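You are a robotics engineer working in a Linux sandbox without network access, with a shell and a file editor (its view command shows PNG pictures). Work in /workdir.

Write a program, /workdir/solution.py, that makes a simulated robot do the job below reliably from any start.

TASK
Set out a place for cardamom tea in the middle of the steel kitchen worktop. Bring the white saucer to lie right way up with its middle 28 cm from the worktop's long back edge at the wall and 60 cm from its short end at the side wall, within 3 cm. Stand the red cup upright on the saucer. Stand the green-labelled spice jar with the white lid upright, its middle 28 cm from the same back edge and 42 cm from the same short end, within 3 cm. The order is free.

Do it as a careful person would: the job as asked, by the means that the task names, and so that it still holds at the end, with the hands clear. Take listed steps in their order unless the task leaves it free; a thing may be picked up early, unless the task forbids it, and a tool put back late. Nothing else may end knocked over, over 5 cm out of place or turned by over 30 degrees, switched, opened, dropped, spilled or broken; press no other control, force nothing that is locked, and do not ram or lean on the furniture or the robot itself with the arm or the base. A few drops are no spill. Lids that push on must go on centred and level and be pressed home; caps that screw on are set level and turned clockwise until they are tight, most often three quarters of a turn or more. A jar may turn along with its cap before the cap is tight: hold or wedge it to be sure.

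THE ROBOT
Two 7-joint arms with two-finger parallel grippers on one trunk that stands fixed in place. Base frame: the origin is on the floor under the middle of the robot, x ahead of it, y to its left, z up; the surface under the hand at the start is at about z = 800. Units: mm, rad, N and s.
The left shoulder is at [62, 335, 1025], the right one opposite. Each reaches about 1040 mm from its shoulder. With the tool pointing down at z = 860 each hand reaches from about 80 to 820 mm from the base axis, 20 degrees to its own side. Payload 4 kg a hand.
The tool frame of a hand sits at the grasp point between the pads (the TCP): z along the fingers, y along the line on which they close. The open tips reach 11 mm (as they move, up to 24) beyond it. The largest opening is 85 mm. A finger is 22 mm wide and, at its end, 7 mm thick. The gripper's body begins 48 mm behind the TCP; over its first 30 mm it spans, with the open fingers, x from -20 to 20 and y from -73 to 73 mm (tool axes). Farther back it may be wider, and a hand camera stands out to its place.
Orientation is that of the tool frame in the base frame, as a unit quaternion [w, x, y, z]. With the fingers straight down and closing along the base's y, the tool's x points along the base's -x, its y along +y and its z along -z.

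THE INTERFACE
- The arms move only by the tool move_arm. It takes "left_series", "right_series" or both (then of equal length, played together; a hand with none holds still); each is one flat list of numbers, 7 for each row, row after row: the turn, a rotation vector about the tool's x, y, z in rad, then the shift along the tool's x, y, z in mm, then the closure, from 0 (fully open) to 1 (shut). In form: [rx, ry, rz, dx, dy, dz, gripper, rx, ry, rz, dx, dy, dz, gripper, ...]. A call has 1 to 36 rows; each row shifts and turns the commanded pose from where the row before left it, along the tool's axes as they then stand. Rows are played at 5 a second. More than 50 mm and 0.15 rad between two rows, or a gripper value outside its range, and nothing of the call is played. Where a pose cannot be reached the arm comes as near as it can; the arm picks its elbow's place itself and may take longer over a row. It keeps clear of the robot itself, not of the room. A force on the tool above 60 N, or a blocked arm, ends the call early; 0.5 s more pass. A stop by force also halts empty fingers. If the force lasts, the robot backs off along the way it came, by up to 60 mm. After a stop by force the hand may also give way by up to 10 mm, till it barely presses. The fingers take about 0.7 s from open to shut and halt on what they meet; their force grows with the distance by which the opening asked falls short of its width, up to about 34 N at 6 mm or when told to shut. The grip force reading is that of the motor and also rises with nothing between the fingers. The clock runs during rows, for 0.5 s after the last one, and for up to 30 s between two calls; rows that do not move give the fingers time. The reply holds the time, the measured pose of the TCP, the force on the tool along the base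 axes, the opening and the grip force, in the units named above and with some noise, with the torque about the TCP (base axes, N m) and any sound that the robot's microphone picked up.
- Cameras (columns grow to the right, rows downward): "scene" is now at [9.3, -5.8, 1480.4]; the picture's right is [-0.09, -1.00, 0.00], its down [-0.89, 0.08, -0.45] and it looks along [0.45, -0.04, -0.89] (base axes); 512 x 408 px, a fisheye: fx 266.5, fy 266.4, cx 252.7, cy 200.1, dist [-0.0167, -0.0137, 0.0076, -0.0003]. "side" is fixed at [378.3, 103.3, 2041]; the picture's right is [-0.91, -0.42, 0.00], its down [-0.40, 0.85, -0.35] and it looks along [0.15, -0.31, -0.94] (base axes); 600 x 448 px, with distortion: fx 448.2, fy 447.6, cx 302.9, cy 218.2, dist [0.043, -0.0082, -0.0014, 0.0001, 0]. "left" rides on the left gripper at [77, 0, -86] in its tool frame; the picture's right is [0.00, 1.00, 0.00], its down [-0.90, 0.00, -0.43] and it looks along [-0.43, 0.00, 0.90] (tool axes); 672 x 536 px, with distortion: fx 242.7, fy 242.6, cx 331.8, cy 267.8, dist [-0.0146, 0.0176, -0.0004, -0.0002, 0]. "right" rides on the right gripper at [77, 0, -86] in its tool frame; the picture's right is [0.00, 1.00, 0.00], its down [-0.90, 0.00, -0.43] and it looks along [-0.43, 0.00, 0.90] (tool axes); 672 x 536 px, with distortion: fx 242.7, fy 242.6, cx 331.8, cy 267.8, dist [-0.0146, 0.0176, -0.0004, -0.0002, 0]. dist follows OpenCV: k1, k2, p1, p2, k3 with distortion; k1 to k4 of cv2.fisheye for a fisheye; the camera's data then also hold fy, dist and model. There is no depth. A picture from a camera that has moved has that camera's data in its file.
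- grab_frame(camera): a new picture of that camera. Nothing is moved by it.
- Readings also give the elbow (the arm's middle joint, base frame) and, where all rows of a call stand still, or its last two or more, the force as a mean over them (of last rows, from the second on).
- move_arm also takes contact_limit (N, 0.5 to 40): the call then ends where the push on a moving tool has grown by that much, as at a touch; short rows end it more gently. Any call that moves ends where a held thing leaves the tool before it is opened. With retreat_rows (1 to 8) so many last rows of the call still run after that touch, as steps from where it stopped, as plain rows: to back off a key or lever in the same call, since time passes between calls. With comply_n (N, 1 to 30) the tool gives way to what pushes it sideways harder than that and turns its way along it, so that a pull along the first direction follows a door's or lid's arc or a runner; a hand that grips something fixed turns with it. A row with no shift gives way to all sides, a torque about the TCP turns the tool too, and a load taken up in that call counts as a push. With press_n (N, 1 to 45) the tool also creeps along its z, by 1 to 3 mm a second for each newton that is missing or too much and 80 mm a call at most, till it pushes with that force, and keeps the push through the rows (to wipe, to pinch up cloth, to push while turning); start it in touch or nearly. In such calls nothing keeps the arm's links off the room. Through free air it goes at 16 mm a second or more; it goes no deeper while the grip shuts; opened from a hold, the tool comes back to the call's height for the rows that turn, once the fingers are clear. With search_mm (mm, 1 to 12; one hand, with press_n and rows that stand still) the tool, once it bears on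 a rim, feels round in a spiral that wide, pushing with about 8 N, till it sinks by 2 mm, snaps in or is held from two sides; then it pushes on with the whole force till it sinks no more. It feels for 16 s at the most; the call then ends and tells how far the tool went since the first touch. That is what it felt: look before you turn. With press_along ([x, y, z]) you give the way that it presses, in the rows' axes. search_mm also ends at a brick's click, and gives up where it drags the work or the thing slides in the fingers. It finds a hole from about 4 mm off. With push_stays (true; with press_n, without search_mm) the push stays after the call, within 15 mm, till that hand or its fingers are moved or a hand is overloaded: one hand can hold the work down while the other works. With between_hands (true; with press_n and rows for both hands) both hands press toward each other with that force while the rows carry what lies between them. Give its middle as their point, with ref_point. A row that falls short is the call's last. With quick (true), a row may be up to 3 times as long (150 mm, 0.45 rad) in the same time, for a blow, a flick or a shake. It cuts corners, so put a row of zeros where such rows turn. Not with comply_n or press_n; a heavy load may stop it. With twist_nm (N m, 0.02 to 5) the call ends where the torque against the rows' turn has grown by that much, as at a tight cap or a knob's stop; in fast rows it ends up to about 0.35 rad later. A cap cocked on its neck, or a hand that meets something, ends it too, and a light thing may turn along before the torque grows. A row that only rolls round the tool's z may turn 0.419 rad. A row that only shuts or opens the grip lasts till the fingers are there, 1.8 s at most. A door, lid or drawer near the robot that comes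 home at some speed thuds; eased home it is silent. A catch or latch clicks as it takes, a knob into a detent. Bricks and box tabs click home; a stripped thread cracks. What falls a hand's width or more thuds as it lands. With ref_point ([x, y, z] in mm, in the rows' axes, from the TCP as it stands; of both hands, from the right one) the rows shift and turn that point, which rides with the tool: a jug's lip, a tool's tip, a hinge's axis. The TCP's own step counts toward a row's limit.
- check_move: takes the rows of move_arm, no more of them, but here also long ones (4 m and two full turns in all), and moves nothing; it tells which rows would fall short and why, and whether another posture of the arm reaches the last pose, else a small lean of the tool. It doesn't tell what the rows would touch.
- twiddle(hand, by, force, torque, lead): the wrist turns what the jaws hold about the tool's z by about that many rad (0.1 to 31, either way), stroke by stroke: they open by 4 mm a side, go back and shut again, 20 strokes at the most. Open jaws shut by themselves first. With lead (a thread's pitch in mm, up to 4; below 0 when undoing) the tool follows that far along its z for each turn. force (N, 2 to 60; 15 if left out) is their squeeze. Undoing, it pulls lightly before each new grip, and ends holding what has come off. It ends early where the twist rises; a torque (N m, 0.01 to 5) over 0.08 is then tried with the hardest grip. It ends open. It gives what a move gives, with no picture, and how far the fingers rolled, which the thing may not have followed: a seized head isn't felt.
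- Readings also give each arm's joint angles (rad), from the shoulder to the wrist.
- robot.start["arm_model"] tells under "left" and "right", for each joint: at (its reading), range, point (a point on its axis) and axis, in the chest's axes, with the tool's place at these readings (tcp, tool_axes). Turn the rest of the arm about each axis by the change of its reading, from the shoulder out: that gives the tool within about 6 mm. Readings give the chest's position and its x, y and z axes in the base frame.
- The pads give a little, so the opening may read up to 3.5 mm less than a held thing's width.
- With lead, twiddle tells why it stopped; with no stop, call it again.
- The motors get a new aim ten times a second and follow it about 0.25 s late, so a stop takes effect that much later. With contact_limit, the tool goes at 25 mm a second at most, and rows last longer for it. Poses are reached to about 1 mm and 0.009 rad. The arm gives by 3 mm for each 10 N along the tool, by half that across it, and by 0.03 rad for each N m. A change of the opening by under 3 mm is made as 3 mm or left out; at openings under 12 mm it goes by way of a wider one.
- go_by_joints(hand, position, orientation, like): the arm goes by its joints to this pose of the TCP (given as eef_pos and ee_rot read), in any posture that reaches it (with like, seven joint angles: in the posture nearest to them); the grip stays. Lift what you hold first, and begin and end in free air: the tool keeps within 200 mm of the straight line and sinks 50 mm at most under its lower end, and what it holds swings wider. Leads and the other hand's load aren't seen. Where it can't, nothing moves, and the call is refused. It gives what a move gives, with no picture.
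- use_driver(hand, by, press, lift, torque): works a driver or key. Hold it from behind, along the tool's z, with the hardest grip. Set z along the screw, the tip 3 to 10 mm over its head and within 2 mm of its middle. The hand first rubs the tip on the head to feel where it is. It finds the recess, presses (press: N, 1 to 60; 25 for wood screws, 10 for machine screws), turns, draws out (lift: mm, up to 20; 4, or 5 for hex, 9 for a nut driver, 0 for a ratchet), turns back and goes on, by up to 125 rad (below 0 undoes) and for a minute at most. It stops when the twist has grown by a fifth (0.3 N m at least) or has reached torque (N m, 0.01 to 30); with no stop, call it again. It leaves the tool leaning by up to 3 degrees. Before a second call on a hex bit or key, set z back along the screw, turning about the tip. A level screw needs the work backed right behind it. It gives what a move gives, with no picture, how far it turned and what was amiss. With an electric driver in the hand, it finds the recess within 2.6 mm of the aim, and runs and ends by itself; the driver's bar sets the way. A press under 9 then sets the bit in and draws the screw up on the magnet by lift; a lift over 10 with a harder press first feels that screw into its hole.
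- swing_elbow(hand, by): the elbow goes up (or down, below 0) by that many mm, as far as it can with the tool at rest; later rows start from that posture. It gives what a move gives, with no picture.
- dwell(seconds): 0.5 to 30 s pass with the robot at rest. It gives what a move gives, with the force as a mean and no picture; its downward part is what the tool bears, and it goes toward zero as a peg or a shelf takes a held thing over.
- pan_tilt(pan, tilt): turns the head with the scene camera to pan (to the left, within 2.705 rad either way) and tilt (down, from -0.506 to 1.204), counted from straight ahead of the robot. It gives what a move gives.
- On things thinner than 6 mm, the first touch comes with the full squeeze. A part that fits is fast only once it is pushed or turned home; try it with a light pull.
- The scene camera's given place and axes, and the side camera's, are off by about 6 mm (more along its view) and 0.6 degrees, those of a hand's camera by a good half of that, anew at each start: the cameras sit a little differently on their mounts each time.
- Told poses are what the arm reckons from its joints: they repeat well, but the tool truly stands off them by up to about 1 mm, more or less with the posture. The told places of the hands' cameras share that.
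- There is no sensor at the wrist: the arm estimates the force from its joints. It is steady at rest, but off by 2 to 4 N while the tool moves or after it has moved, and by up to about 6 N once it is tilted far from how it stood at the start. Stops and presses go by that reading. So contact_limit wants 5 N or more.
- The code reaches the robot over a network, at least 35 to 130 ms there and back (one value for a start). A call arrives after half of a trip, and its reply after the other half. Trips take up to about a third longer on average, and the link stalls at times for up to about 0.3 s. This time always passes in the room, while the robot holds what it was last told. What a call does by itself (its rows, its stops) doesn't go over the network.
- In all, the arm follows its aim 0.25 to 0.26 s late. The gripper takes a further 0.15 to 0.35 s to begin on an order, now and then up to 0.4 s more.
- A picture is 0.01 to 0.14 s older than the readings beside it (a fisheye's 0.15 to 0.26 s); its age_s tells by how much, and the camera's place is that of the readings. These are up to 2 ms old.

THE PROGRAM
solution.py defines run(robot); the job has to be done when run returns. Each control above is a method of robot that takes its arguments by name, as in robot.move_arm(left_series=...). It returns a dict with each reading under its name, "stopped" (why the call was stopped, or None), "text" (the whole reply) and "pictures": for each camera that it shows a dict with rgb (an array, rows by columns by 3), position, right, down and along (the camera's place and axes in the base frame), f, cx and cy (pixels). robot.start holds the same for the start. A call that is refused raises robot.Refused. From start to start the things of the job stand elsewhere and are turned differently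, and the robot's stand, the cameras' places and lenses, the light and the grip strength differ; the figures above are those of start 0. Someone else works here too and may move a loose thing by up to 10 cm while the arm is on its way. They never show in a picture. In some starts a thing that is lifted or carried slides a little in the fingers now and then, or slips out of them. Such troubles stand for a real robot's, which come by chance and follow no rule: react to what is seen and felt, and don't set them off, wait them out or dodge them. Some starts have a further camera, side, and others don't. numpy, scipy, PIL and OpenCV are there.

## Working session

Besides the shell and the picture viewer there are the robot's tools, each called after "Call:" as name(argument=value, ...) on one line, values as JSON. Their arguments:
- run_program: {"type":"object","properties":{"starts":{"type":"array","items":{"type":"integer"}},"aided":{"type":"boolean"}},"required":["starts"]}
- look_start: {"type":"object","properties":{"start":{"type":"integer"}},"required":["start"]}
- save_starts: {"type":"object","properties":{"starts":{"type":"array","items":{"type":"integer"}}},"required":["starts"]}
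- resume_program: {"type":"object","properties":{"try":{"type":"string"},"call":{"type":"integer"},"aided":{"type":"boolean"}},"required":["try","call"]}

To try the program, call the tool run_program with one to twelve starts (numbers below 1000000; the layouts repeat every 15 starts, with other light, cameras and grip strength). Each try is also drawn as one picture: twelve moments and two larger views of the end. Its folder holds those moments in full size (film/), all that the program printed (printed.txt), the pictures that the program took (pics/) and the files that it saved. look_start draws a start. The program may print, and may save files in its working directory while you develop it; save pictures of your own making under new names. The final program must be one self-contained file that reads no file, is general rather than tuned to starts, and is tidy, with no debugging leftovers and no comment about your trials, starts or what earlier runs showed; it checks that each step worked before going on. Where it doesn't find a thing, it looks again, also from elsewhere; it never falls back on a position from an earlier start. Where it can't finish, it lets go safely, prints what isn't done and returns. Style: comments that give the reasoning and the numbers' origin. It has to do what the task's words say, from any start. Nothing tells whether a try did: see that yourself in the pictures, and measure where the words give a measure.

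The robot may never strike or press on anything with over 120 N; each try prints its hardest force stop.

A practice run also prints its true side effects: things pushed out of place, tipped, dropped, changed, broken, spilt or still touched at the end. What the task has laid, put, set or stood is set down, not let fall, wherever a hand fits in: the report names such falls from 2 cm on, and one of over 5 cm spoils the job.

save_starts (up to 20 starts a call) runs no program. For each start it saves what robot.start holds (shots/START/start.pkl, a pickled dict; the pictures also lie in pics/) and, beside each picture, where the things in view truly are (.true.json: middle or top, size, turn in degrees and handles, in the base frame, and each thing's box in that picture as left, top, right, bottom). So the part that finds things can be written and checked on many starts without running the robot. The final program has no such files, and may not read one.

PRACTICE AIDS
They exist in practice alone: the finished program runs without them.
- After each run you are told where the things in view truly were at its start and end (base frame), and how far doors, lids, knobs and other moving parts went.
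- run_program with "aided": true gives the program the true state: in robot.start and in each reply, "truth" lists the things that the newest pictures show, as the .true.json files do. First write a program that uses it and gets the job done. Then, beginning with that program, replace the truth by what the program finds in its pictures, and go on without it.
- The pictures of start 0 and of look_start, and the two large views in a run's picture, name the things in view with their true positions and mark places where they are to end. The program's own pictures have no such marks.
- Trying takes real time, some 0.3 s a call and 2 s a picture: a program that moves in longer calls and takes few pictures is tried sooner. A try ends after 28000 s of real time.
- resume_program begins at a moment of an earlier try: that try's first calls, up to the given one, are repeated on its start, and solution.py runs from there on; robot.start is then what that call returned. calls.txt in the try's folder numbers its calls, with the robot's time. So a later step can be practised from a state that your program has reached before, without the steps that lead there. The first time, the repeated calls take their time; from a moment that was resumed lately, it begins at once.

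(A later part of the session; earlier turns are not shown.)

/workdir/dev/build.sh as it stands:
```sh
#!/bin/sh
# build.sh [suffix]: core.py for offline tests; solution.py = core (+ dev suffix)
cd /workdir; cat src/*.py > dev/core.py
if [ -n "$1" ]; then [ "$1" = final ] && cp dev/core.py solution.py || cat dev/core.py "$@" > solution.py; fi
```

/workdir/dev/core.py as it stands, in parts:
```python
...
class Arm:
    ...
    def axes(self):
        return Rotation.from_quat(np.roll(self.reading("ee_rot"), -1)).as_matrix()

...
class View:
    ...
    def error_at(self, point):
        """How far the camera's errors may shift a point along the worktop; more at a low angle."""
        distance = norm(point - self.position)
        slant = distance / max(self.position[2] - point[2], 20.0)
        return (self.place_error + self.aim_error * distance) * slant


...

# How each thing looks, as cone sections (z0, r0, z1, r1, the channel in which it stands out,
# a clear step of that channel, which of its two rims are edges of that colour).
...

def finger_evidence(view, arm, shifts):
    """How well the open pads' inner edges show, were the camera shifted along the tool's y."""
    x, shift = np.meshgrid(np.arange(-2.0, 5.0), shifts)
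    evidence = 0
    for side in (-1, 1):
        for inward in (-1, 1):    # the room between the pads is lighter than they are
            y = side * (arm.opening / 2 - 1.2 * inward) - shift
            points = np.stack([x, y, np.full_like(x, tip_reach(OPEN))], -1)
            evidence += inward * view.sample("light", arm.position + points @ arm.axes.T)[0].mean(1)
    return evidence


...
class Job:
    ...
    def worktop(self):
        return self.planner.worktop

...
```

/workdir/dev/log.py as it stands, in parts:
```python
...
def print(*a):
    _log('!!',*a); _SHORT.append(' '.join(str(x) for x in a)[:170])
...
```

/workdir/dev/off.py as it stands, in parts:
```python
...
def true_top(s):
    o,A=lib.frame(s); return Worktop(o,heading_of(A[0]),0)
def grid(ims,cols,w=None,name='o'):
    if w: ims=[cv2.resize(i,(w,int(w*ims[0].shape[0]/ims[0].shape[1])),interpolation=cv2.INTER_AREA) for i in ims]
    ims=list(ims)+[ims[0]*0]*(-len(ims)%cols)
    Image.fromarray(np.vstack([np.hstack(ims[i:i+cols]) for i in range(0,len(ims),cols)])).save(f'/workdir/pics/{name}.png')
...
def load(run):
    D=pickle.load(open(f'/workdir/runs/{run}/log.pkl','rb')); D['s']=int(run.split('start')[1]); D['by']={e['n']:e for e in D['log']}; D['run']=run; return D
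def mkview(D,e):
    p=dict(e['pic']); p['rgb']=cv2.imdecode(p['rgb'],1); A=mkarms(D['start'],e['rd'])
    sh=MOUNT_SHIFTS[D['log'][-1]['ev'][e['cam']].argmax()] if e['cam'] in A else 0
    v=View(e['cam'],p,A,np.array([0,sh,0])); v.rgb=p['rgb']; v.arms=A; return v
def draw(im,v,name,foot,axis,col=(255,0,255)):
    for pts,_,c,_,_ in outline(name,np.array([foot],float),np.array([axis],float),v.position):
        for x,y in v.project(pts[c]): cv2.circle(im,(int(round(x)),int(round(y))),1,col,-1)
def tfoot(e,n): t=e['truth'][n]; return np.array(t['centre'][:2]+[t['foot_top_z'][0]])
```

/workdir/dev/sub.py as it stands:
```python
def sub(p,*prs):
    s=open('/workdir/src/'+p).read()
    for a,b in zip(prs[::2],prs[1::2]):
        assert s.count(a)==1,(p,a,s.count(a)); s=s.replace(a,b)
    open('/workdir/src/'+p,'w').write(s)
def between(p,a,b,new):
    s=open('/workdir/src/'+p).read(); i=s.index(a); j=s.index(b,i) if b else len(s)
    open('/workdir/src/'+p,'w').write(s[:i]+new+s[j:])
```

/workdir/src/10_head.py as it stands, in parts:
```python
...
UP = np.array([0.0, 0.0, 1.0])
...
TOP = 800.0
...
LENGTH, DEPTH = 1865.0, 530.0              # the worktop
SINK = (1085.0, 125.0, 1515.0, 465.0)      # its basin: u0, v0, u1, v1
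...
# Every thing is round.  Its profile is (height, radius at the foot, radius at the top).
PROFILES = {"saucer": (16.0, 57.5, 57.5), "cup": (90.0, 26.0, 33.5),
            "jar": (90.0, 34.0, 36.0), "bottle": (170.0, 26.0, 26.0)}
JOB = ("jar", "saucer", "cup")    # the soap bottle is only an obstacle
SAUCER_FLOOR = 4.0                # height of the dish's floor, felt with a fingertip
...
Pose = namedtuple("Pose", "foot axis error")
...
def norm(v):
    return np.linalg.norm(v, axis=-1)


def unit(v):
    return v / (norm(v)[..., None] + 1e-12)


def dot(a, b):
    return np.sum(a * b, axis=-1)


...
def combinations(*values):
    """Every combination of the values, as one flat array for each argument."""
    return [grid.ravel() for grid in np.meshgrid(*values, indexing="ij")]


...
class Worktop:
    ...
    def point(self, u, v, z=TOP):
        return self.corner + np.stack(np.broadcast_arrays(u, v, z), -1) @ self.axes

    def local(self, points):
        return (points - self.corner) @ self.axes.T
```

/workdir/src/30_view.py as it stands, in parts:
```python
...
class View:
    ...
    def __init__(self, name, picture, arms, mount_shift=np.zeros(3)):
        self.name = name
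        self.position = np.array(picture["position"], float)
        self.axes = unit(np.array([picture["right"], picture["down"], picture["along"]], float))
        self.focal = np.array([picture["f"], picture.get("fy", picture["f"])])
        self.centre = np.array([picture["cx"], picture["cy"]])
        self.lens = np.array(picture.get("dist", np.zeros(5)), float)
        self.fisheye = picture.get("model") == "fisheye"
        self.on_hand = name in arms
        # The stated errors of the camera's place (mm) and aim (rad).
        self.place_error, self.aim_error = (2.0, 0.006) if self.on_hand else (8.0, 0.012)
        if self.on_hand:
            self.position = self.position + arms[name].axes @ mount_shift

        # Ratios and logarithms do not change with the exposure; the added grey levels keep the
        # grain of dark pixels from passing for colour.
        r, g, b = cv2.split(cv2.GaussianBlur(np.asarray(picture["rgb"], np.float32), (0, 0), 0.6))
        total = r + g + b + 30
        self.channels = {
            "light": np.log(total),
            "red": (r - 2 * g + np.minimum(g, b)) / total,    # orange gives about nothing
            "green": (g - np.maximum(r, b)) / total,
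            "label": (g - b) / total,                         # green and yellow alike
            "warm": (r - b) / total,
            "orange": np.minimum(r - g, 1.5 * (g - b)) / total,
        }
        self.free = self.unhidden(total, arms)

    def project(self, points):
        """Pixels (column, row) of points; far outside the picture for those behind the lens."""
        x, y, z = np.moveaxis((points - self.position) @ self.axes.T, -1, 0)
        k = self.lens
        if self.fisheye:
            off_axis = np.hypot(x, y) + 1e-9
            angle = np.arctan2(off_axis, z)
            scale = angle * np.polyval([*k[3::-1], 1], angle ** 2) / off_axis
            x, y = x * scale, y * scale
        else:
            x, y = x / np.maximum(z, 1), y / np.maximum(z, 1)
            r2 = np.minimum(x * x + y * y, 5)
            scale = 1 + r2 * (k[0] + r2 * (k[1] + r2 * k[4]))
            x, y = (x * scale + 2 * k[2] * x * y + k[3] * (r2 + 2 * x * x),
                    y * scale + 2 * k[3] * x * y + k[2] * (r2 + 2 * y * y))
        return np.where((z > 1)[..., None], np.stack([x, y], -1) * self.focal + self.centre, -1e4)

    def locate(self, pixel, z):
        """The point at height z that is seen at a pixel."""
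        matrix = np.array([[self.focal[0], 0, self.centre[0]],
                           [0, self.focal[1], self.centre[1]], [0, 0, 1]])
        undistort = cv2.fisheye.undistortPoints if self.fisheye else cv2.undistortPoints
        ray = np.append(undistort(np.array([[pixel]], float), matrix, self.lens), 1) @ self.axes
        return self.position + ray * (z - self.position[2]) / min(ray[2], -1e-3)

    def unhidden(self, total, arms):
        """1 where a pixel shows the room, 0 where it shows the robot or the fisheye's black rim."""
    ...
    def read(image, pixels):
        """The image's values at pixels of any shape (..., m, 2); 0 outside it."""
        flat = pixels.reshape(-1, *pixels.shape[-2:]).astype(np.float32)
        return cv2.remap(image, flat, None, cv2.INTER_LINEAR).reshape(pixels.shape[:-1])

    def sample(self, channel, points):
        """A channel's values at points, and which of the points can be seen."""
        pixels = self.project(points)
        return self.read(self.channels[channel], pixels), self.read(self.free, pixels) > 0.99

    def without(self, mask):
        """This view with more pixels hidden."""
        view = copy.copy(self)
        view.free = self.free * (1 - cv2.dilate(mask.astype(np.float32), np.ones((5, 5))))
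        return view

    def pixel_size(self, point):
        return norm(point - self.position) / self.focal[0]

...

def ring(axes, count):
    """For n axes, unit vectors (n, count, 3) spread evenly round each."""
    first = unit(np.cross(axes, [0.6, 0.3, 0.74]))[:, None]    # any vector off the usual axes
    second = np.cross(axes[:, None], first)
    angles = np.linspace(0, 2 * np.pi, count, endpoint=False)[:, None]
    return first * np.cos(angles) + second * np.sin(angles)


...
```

View /workdir/pics/o.png

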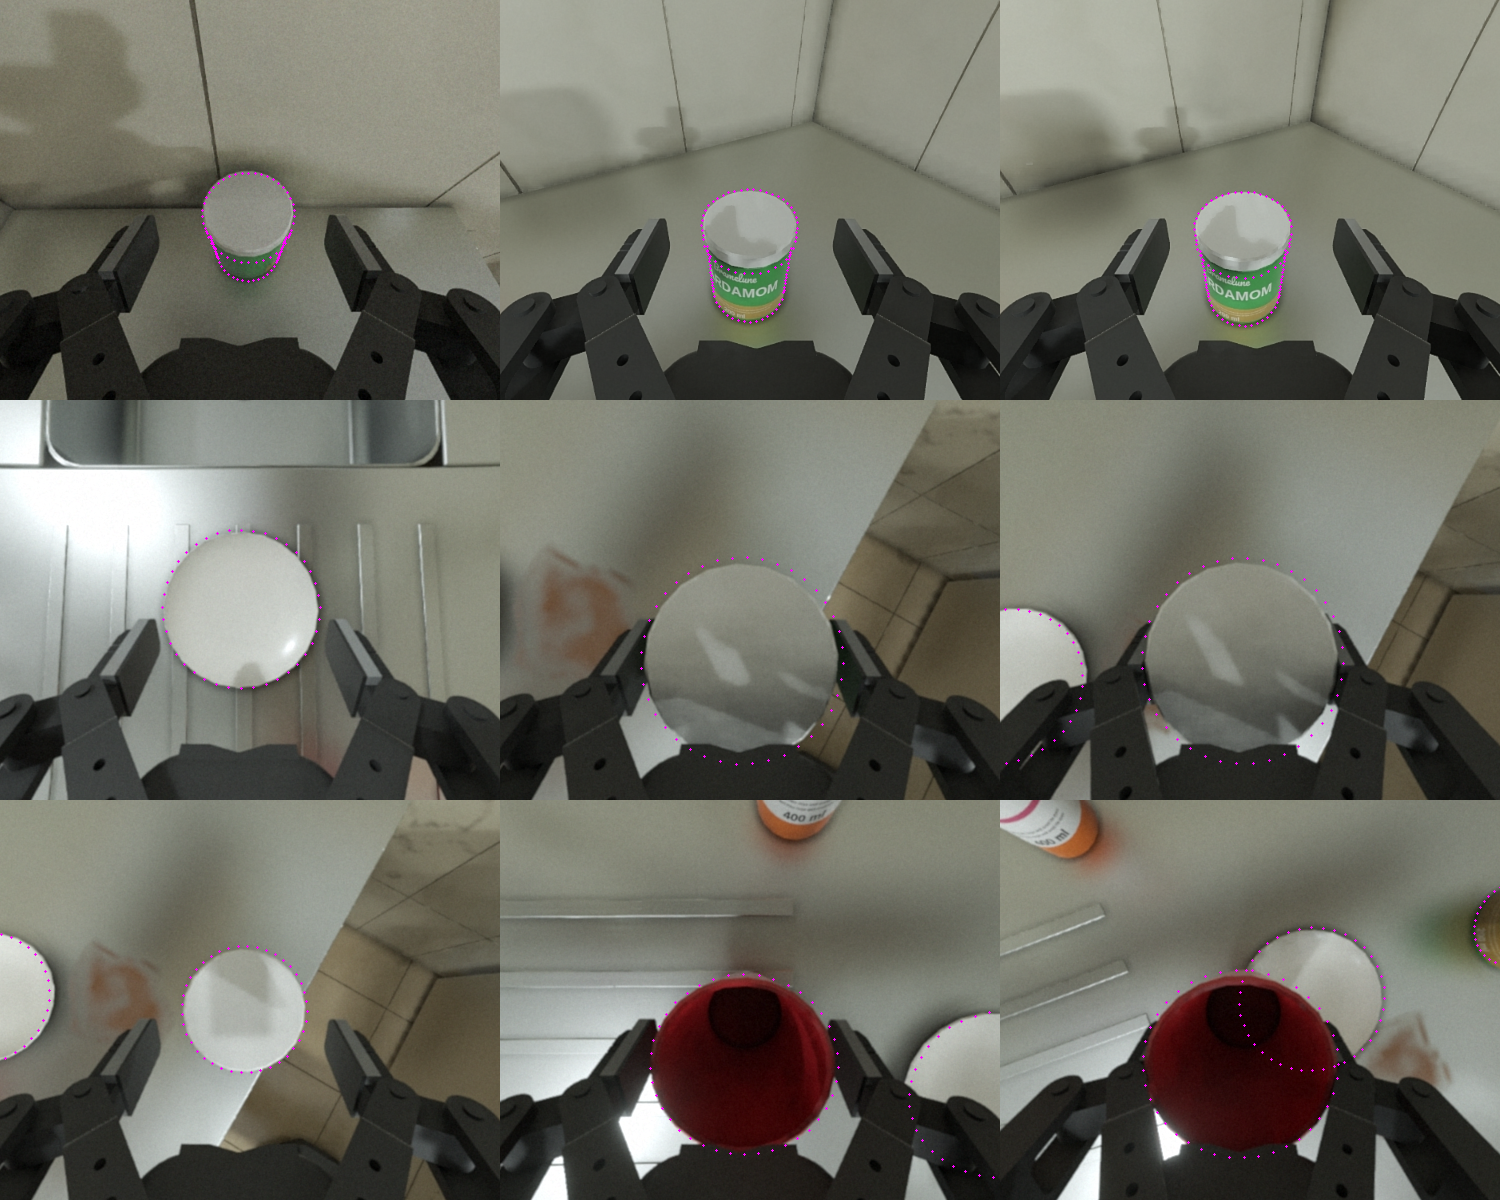

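```bash
cd /workdir/dev; python - <<'E'
from sub import *
between('30_view.py','        self.channels = {','    def project','''        light, label = np.log(total), (g - b) / total
        orange = np.minimum(r - g, 1.5 * (g - b)) / total
        self.channels = {
            "light": light,
            "warm": (r - b) / total,
            "red": (r - 2 * g + np.minimum(g, b)) / total,    # orange gives about nothing
            "green": (g - np.maximum(r, b)) / total,
            "orange": orange,
            "label": label,                                   # green and yellow alike
            "white or label": light + 5 * label,
            "white or orange": light + 5 * orange,
        }
        self.edges = edge_field([light, 4 * (r - g) / total, 4 * label])
        self.free = self.unhidden(total, arms)

''')
sub('30_view.py','''reshape(pixels.shape[:-1])
''','''reshape(pixels.shape[:-1] + image.shape[2:])
''','''def ring(axes''','''def edge_field(channels):
    """Sharp edges as vectors at twice their angle, so that light-to-dark equals dark-to-light:
    in the arm's shadow white is as grey as the steel.  Any clear edge has a length near 1.
    Comes in three degrees of blur, each with its width in pixels."""
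    double = energy = 0
    for channel in channels:
        # Taking off a wider blur removes soft shadows and glare.
        dy, dx = np.gradient(cv2.GaussianBlur(channel, (0, 0), 0.8)
                             - 0.7 * cv2.GaussianBlur(channel, (0, 0), 3))
        double = double + np.dstack([dx * dx - dy * dy, 2 * dx * dy])
        energy = energy + dx * dx + dy * dy
    grain = 3 * np.median(energy) + 0.005 ** 2
    field = double / (cv2.dilate(energy, np.ones((5, 5))) + grain)[..., None]
    return {width: cv2.GaussianBlur(field, (0, 0), width) * float(np.hypot(1, width))
            for width in (0.4, 1.5, 3.5)}


def ring(axes''')
between('50_things.py','# How each thing looks','def finger_evidence','''# The channel in which each thing mostly outshines its surroundings, and a clear step in it.
CONTRASTS = {"cup": ("red", 0.2), "jar": ("white or label", 0.3),
             "bottle": ("white or orange", 0.3), "saucer": ("light", 0.25)}
# A patch of colour tells where to start fitting: (channel, its least value, the patch's height).
PATCHES = {"cup": ("red", 0.28, 50), "jar": ("green", 0.09, 45), "bottle": ("orange", 0.16, 12)}

# score: how well the outline matches; in_sight: the share of it that nothing hides; edged: the
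# share of that which lies on an edge.
Fit = namedtuple("Fit", "score in_sight edged foot axis")


def outline(name, feet, axes, eye):
    """The outline that n poses of a thing show to an eye: points (n, m, 3), their outward
    directions, and which of the points belong to it."""
    height, *radii = PROFILES[name]
    flare = (radii[1] - radii[0]) / height
    feet, axis, spokes = feet[:, None], axes[:, None], ring(axes, 40)
    points, tangents, counts = [], [], []
    # A rim is outline where just one of its end face and the wall is turned to the eye.  The
    # bottle narrows toward its top, so only its lower part is used.
    for end in (0,) if name == "bottle" else (0, 1):
        rim = feet + end * height * axis + radii[end] * spokes
        points.append(rim)
        tangents.append(np.cross(axis, spokes))
        counts.append((dot(eye - rim, spokes - flare * axis) > 0)
                      != (dot(eye - rim, axis) * (2 * end - 1) > 0))
    # The wall is outline along the two lines where the sight grazes it.
    above = dot(eye - feet, axis)[..., None]
    toward = eye - feet - above * axis
    cosine = (radii[0] + flare * above) / (norm(toward)[..., None] + 1e-9)
    sine = np.sqrt(np.maximum(1 - cosine ** 2, 0))
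    z = np.arange(4, min(height, 110), 8.0)[:, None]
    for side in (-1, 1):
        spoke = cosine * unit(toward) + side * sine * np.cross(axis, unit(toward))
        line = feet + z * axis + (radii[0] + flare * z) * spoke
        points.append(line)
        tangents.append(np.broadcast_to(axis + flare * spoke, line.shape))
        counts.append(np.broadcast_to(sine[..., 0] > 0.5, line.shape[:2]))    # not seen end on
    points, tangents, counts = (np.concatenate(a, 1) for a in (points, tangents, counts))
    outward = unit(np.cross(tangents, eye - points))
    outward *= np.sign(dot(outward, points - feet - height / 2 * axis))[..., None]
    return points, outward, counts


def best_fit(view, name, feet, axes, spacing):
    """Of n poses that lie a spacing (mm) apart, the one whose outline matches the picture best."""
    points, outward, counts = outline(name, feet, axes, view.position)
    pixels = view.project(points)
    normals = unit(view.project(points + outward) - pixels)
    doubled = np.stack([normals[..., 0] ** 2 - normals[..., 1] ** 2, 2 * normals.prod(-1)], -1)
    blur = 0.5 * spacing / view.pixel_size(feet[0] + PROFILES[name][0] * axes[0])
    edges = view.edges[min(view.edges, key=lambda width: abs(width - blur))]
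    probe = max(2 * blur, 1.5) * normals
    channel, step = CONTRASTS[name]
    inside, outside = (view.read(view.channels[channel], pixels + s * probe) for s in (-1, 1))
    match = dot(view.read(edges, pixels), doubled) + 0.5 * np.tanh((inside - outside) / step)
    seen = counts & (view.read(view.free, pixels) > 0.99)
    # Hidden outline counts as a weak edge, so that a fit is drawn neither under cover nor out.
    scores = (np.where(seen, match, 0.2) * counts).sum(1) / counts.sum(1)
    i = scores.argmax()
    # The profiles hold to about a millimetre, and no edge is placed better than to a pixel.
    near = np.linspace(-1, 1, 7)[:, None, None] * max(1.2 / view.pixel_size(points[i, 0]), 1)
    edged = dot(view.read(view.edges[min(view.edges)], pixels[i] + near * normals[i]), doubled[i])
    return Fit(scores[i], seen[i].sum() / counts[i].sum(),
               ((edged.max(0) > 0.3) & seen[i]).sum() / max(seen[i].sum(), 1), feet[i], axes[i])


def fit_standing(view, name, foot):
    """Fit an upright thing within 35 mm of a guess, on ever finer grids."""
    for spacing, count in ((5.0, 7), (1.5, 4), (0.5, 3)):
        shifts = spacing * np.arange(-count, count + 1)
        feet = foot + np.column_stack(combinations(shifts, shifts, [0]))
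        fit = best_fit(view, name, feet, np.tile(UP, (len(feet), 1)), spacing)
        foot = fit.foot
    return fit


def silhouette(view, name, pose, shares=(0, 1)):
    """The pixels that a thing covers between two shares of its height."""
    height, *radii = PROFILES[name]
    rims = np.vstack([view.project(pose.foot + share * height * pose.axis
                                   + np.interp(share, (0, 1), radii) * ring(pose.axis[None], 24)[0])
                      for share in shares])
    mask = np.zeros(view.free.shape, np.uint8)
    if np.abs(rims).max() < 5000:
        cv2.fillConvexPoly(mask, cv2.convexHull(np.round(rims).astype(np.int32)), 1)
    return mask > 0


def has_its_colours(view, name, fit):
    """Whether the inside of a fitted outline is coloured like the thing."""
    whole = silhouette(view, name, fit) & (view.free > 0)

    def share(region, channel, least):
        return (view.channels[channel][region] > least).sum() / max(region.sum(), 1)

    if name == "cup":
        return share(whole, "red", 0.2) > 0.7
    if name == "bottle":
        return share(whole, "orange", 0.12) > 0.15
    if name == "jar":    # seen from above, the lid hides the label
        body = whole & ~silhouette(view, name, fit, (0.86, 1))
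        return body.sum() < 0.2 * whole.sum() or share(body, "green", 0.05) > 0.2
    # The saucer is not much darker than what lies round it, even where the steel glares.
    around = (cv2.dilate(whole.astype(np.uint8), np.ones((9, 9))) > whole) & (view.free > 0)
    return around.any() and share(whole, "light", np.median(view.channels["light"][around]) - 0.1) > 0.4


def patch_pixels(view, name):
    """The middles of the largest patches of a thing's colour."""
    channel, least, _ = PATCHES[name]
    mask = ((view.channels[channel] > least) & (view.free > 0)).astype(np.uint8)
    mask = cv2.morphologyEx(mask, cv2.MORPH_CLOSE, np.ones((5, 5)))
    _, _, stats, middles = cv2.connectedComponentsWithStats(mask)
    areas = stats[1:, cv2.CC_STAT_AREA]
    return [middles[i + 1] for i in np.argsort(-areas)[:5] if areas[i] >= 12]


def disc_places(view, worktop):
    """Where a plan of the worktop shows a light disc of the saucer's size."""
    cell = 3.0
    height, _, radius = PROFILES["saucer"]
    u, v = np.meshgrid(np.arange(-60, SINK[0] + 120, cell), np.arange(-60, DEPTH + 120, cell))
    light, seen = view.sample("light", worktop.point(u, v, TOP + height))
    slope = np.array(np.gradient(cv2.GaussianBlur(light, (0, 0), 1.0)))
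    # Only an edge's direction counts, so that glare on the steel does not outweigh the rim.
    slope *= ndimage.binary_erosion(seen, iterations=3) / (np.hypot(*slope) + 0.02)
    spokes = np.mgrid[-24:25, -24:25] * cell
    band = np.exp(-((np.hypot(*spokes) - radius) / 4) ** 2)
    kernels = -spokes * band / (radius * band.sum())
    votes = sum(cv2.filter2D(s, -1, k, borderType=cv2.BORDER_CONSTANT)
                for s, k in zip(slope, kernels))
    peaks = np.flatnonzero((votes == ndimage.maximum_filter(votes, 15)) & (votes > 0.1))
    peaks = peaks[np.argsort(-votes.ravel()[peaks])[:4]]
    return list(worktop.point(u.ravel()[peaks], v.ravel()[peaks]))


def find_thing(view, name, worktop, known):
    """The best fit of a thing in a picture, or None if nothing there is clearly that thing."""
    # What has the colour of cup or jar may be standing in front of the other things.
    for other in {"cup", "jar"} - {name, name == "bottle" and "cup"}:
        channel, least, _ = PATCHES[other]
        view = view.without(view.channels[channel] > least)
    if name == "saucer":
        if "jar" in known:    # from close by, the white lid looks as big as the saucer
            view = view.without(silhouette(view, "jar", known["jar"]))
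        guesses = disc_places(view, worktop)
    else:
        height = PATCHES[name][2]
        guesses = [view.locate(pixel, TOP + height) - height * UP
                   for pixel in patch_pixels(view, name)]
    if name in known:
        guesses.insert(0, np.append(known[name].foot[:2], TOP))
    fits = []
    for guess in guesses:
        u, v, _ = worktop.local(guess)
        if -40 < u < SINK[0] + 60 and -20 < v < DEPTH + 50:
            if name == "cup" and "saucer" in known and norm(guess - known["saucer"].foot) < 35:
                guess = guess + SAUCER_FLOOR * UP
            fit = fit_standing(view, name, guess)
            DBG.append((name, fit, has_its_colours(view, name, fit)))
            # Less outline is needed to confirm a thing where it is expected than to find it anew.
            expected = name in known and norm(fit.foot - known[name].foot) < 10 + known[name].error
            if (fit.in_sight > (0.35 if expected else 0.55) and fit.edged > (0.65 if expected else 0.75)
                    and has_its_colours(view, name, fit)):
                fits.append(fit)
    return max(fits, key=lambda fit: fit.score, default=None)

DBG=[]

''')
sub('10_head.py','"saucer": (16.0, 57.5, 57.5)','"saucer": (16.0, 32.0, 57.0)','(90.0, 34.0, 36.0)','(90.0, 34.5, 35.6)')
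E
./build.sh; python - <<'E'
s=open('off.py').read()
s=s.replace('''    for pts,_,c,_,_ in outline(name,np.array([foot],float),np.array([axis],float),v.position):
''','''    for pts,_,c in [outline(name,np.array([foot],float),np.array([axis],float),v.position)]:
''')
open('off.py','w').write(s)
E
cat > t10.py <<'E'
# profile sizes from close hand views
from off import *
import core
V={n:[] for n in JOB}
for run in ('004_start0','004_start5','004_start12'):
    D=load(run)
    for e in [e for e in D['log'] if e['cam']!='scene' and e['by']!='carry'][:22]:
        v=mkview(D,e)
        for n in JOB:
            if e['truth'][n]['n']==e['n'] and norm(v.position-tfoot(e,n))<420:
                f=fit_standing(v,n,tfoot(e,n))
                if f.in_sight>.8 and norm(f.foot-tfoot(e,n))<9: V[n].append((v,f.foot))
sh=np.column_stack(combinations(np.arange(-3,3.1,.5),np.arange(-3,3.1,.5),[0]));ax=np.tile(UP,(len(sh),1))
for n in JOB:
    p0=PROFILES[n];print(n,len(V[n]))
    for k in (1,2):
        o=[]
        for d in np.arange(-2,3.1,.5):
            p=list(p0);p[k]+=d;PROFILES[n]=tuple(p)
            o.append('%.1f:%.2f'%(p[k],np.mean([best_fit(v,n,f+sh,ax,.5).score for v,f in V[n]])))
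        print('  ',*o)
    PROFILES[n]=p0
E
python t10.py
```

```text
jar 19
   32.5:0.87 33.0:0.88 33.5:0.88 34.0:0.87 34.5:0.84 35.0:0.81 35.5:0.77 36.0:0.71 36.5:0.67 37.0:0.64 37.5:0.62
   33.6:0.73 34.1:0.79 34.6:0.88 35.1:0.92 35.6:0.84 36.1:0.73 36.6:0.64 37.1:0.58 37.6:0.54 38.1:0.52 38.6:0.49
saucer 14
   30.0:1.04 30.5:1.04 31.0:1.04 31.5:1.04 32.0:1.04 32.5:1.04 33.0:1.04 33.5:1.04 34.0:1.04 34.5:1.04 35.0:1.04
   55.0:0.65 55.5:0.73 56.0:0.90 56.5:1.03 57.0:1.04 57.5:0.92 58.0:0.75 58.5:0.62 59.0:0.56 59.5:0.51 60.0:0.45
cup 11
   24.0:0.88 24.5:0.89 25.0:0.89 25.5:0.90 26.0:0.90 26.5:0.90 27.0:0.90 27.5:0.89 28.0:0.88 28.5:0.89 29.0:0.90
   31.5:0.83 32.0:0.86 32.5:0.86 33.0:0.90 33.5:0.90 34.0:0.79 34.5:0.68 35.0:0.64 35.5:0.59 36.0:0.54 36.5:0.49
```

```bash
cd /workdir/dev; python - <<'E'
from sub import *
sub('10_head.py','(16.0, 32.0, 57.0)','(16.0, 32.0, 56.8)','(90.0, 34.5, 35.6)','(90.0, 33.8, 35.2)','(90.0, 26.0, 33.5)','(90.0, 26.5, 33.3)')
E
./build.sh; cat > ev.py <<'E'
# score the finder on logged pictures: without prior, and with the truth as prior
from off import *
import core,sys,collections
bad=[];C=collections.Counter();E=collections.defaultdict(list);t0=time.time();N=0
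for run in sys.argv[2:]:
    D=load(run.split('/')[-1]);top=true_top(D['s'])
    for e in D['log'][::int(sys.argv[1])]:
        if e['by'] in('carry','in_hand'): continue
        v=mkview(D,e);N+=1
        T={n:Pose(tfoot(e,n),UP,25 if not v.on_hand else 5) for n in PROFILES if n in e['truth']}
        if 'bottle' in D['log'][-1]['truth']: T['bottle']=Pose(tfoot(D['log'][-1],'bottle'),UP,5)
        for n in T:
            if n in e['truth'] and (e['truth'][n]['tilt']>5 or T[n].foot[2]>808): continue
            vis=best_fit(v,n,T[n].foot[None],UP[None],1).in_sight
            for mode,known in (('blind',{k:p for k,p in T.items() if k=='saucer' and n=='cup'}),('prior',T)):
                core.DBG.clear(); f=find_thing(v,n,top,known); lim=max(2*v.error_at(T[n].foot),8)
                r='ok' if f and norm(f.foot-T[n].foot)<lim else 'FALSE' if f else 'MISS' if vis>.7 else 'hidden'
                C[n,mode,r]+=1
                if r=='ok': E[n,v.on_hand].append((norm(f.foot-T[n].foot)/v.error_at(f.foot),f.score,f.edged))
                if r.isupper():
                    c=[x for x in core.DBG if norm(x[1].foot-T[n].foot)<lim]
                    txt=f"{D['s']}#{e['n']} {n} {mode} {r} "+(f"{np.array(f[:3])}" if f else f"{np.array(c[0][1][:3])}{c[0][2]}" if c else 'noseed')
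                    if mode=='blind' and r=='MISS' and n=='jar' and not c and e['by']=='check': continue
                    im=v.rgb.copy(); ft=f.foot if f else c[0][1].foot if c else T[n].foot; draw(im,v,n,ft,UP)
                    x,y=v.project(ft+30*UP).astype(int); h=int(np.clip(90/v.pixel_size(ft),40,130)); im=cv2.resize(cv2.getRectSubPix(im,(2*h,2*h),(float(x),float(y))),(250,250))
                    cv2.putText(im,txt[:txt.find(r)+5],(2,12),0,.42,(255,255,0)); cv2.putText(im,txt[txt.find(r)+5:],(2,26),0,.42,(255,255,0)); bad.append((r,n=='bottle',im))
print(N,round(time.time()-t0));
for n in PROFILES: print(n,{k[1:]:c for k,c in sorted(C.items()) if k[0]==n and k[2]!='hidden'})
for k,x in sorted(E.items()): x=np.array(x); print(k,'err/σ',np.percentile(x[:,0],[50,95,100]),'score',np.percentile(x[:,1],[0,5,50]),'edged',np.percentile(x[:,2],[0,5,50]))
bad.sort(key=lambda b:b[:2])
if bad: grid([b[2] for b in bad[::max(1,len(bad)//18)][:18]],6)
E
python ev.py 1 ../runs/004*
```

```text
142 52
saucer {('blind', 'FALSE'): 11, ('blind', 'MISS'): 13, ('blind', 'ok'): 66, ('prior', 'ok'): 89}
cup {('blind', 'MISS'): 3, ('blind', 'ok'): 67, ('prior', 'ok'): 76}
jar {('blind', 'MISS'): 18, ('blind', 'ok'): 59, ('prior', 'ok'): 96}
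bottle {('blind', 'MISS'): 19, ('blind', 'ok'): 46, ('prior', 'MISS'): 3, ('prior', 'ok'): 64}
('bottle', False) err/σ [0.45 0.47 0.49] score [0.81 0.87 0.95] edged [0.73 0.75 0.81]
('bottle', True) err/σ [0.48 1.18 1.23] score [0.41 0.61 1.  ] edged [0.72 0.87 0.96]
('cup', False) err/σ [0.4  0.86 0.99] score [0.81 0.83 1.24] edged [0.76 0.77 1.  ]
('cup', True) err/σ [0.69 1.3  1.98] score [0.33 0.49 0.99] edged [0.66 0.72 0.94]
('jar', False) err/σ [0.32 0.96 1.12] score [0.44 0.47 0.97] edged [0.67 0.71 0.82]
('jar', True) err/σ [0.7  0.97 1.08] score [0.33 0.45 0.86] edged [0.7  0.81 0.95]
('saucer', False) err/σ [0.32 0.9  1.02] score [0.55 0.56 1.11] edged [0.67 0.69 1.  ]
('saucer', True) err/σ [0.6  1.16 1.23] score [0.53 0.56 0.97] edged [0.72 0.82 1.  ]
```

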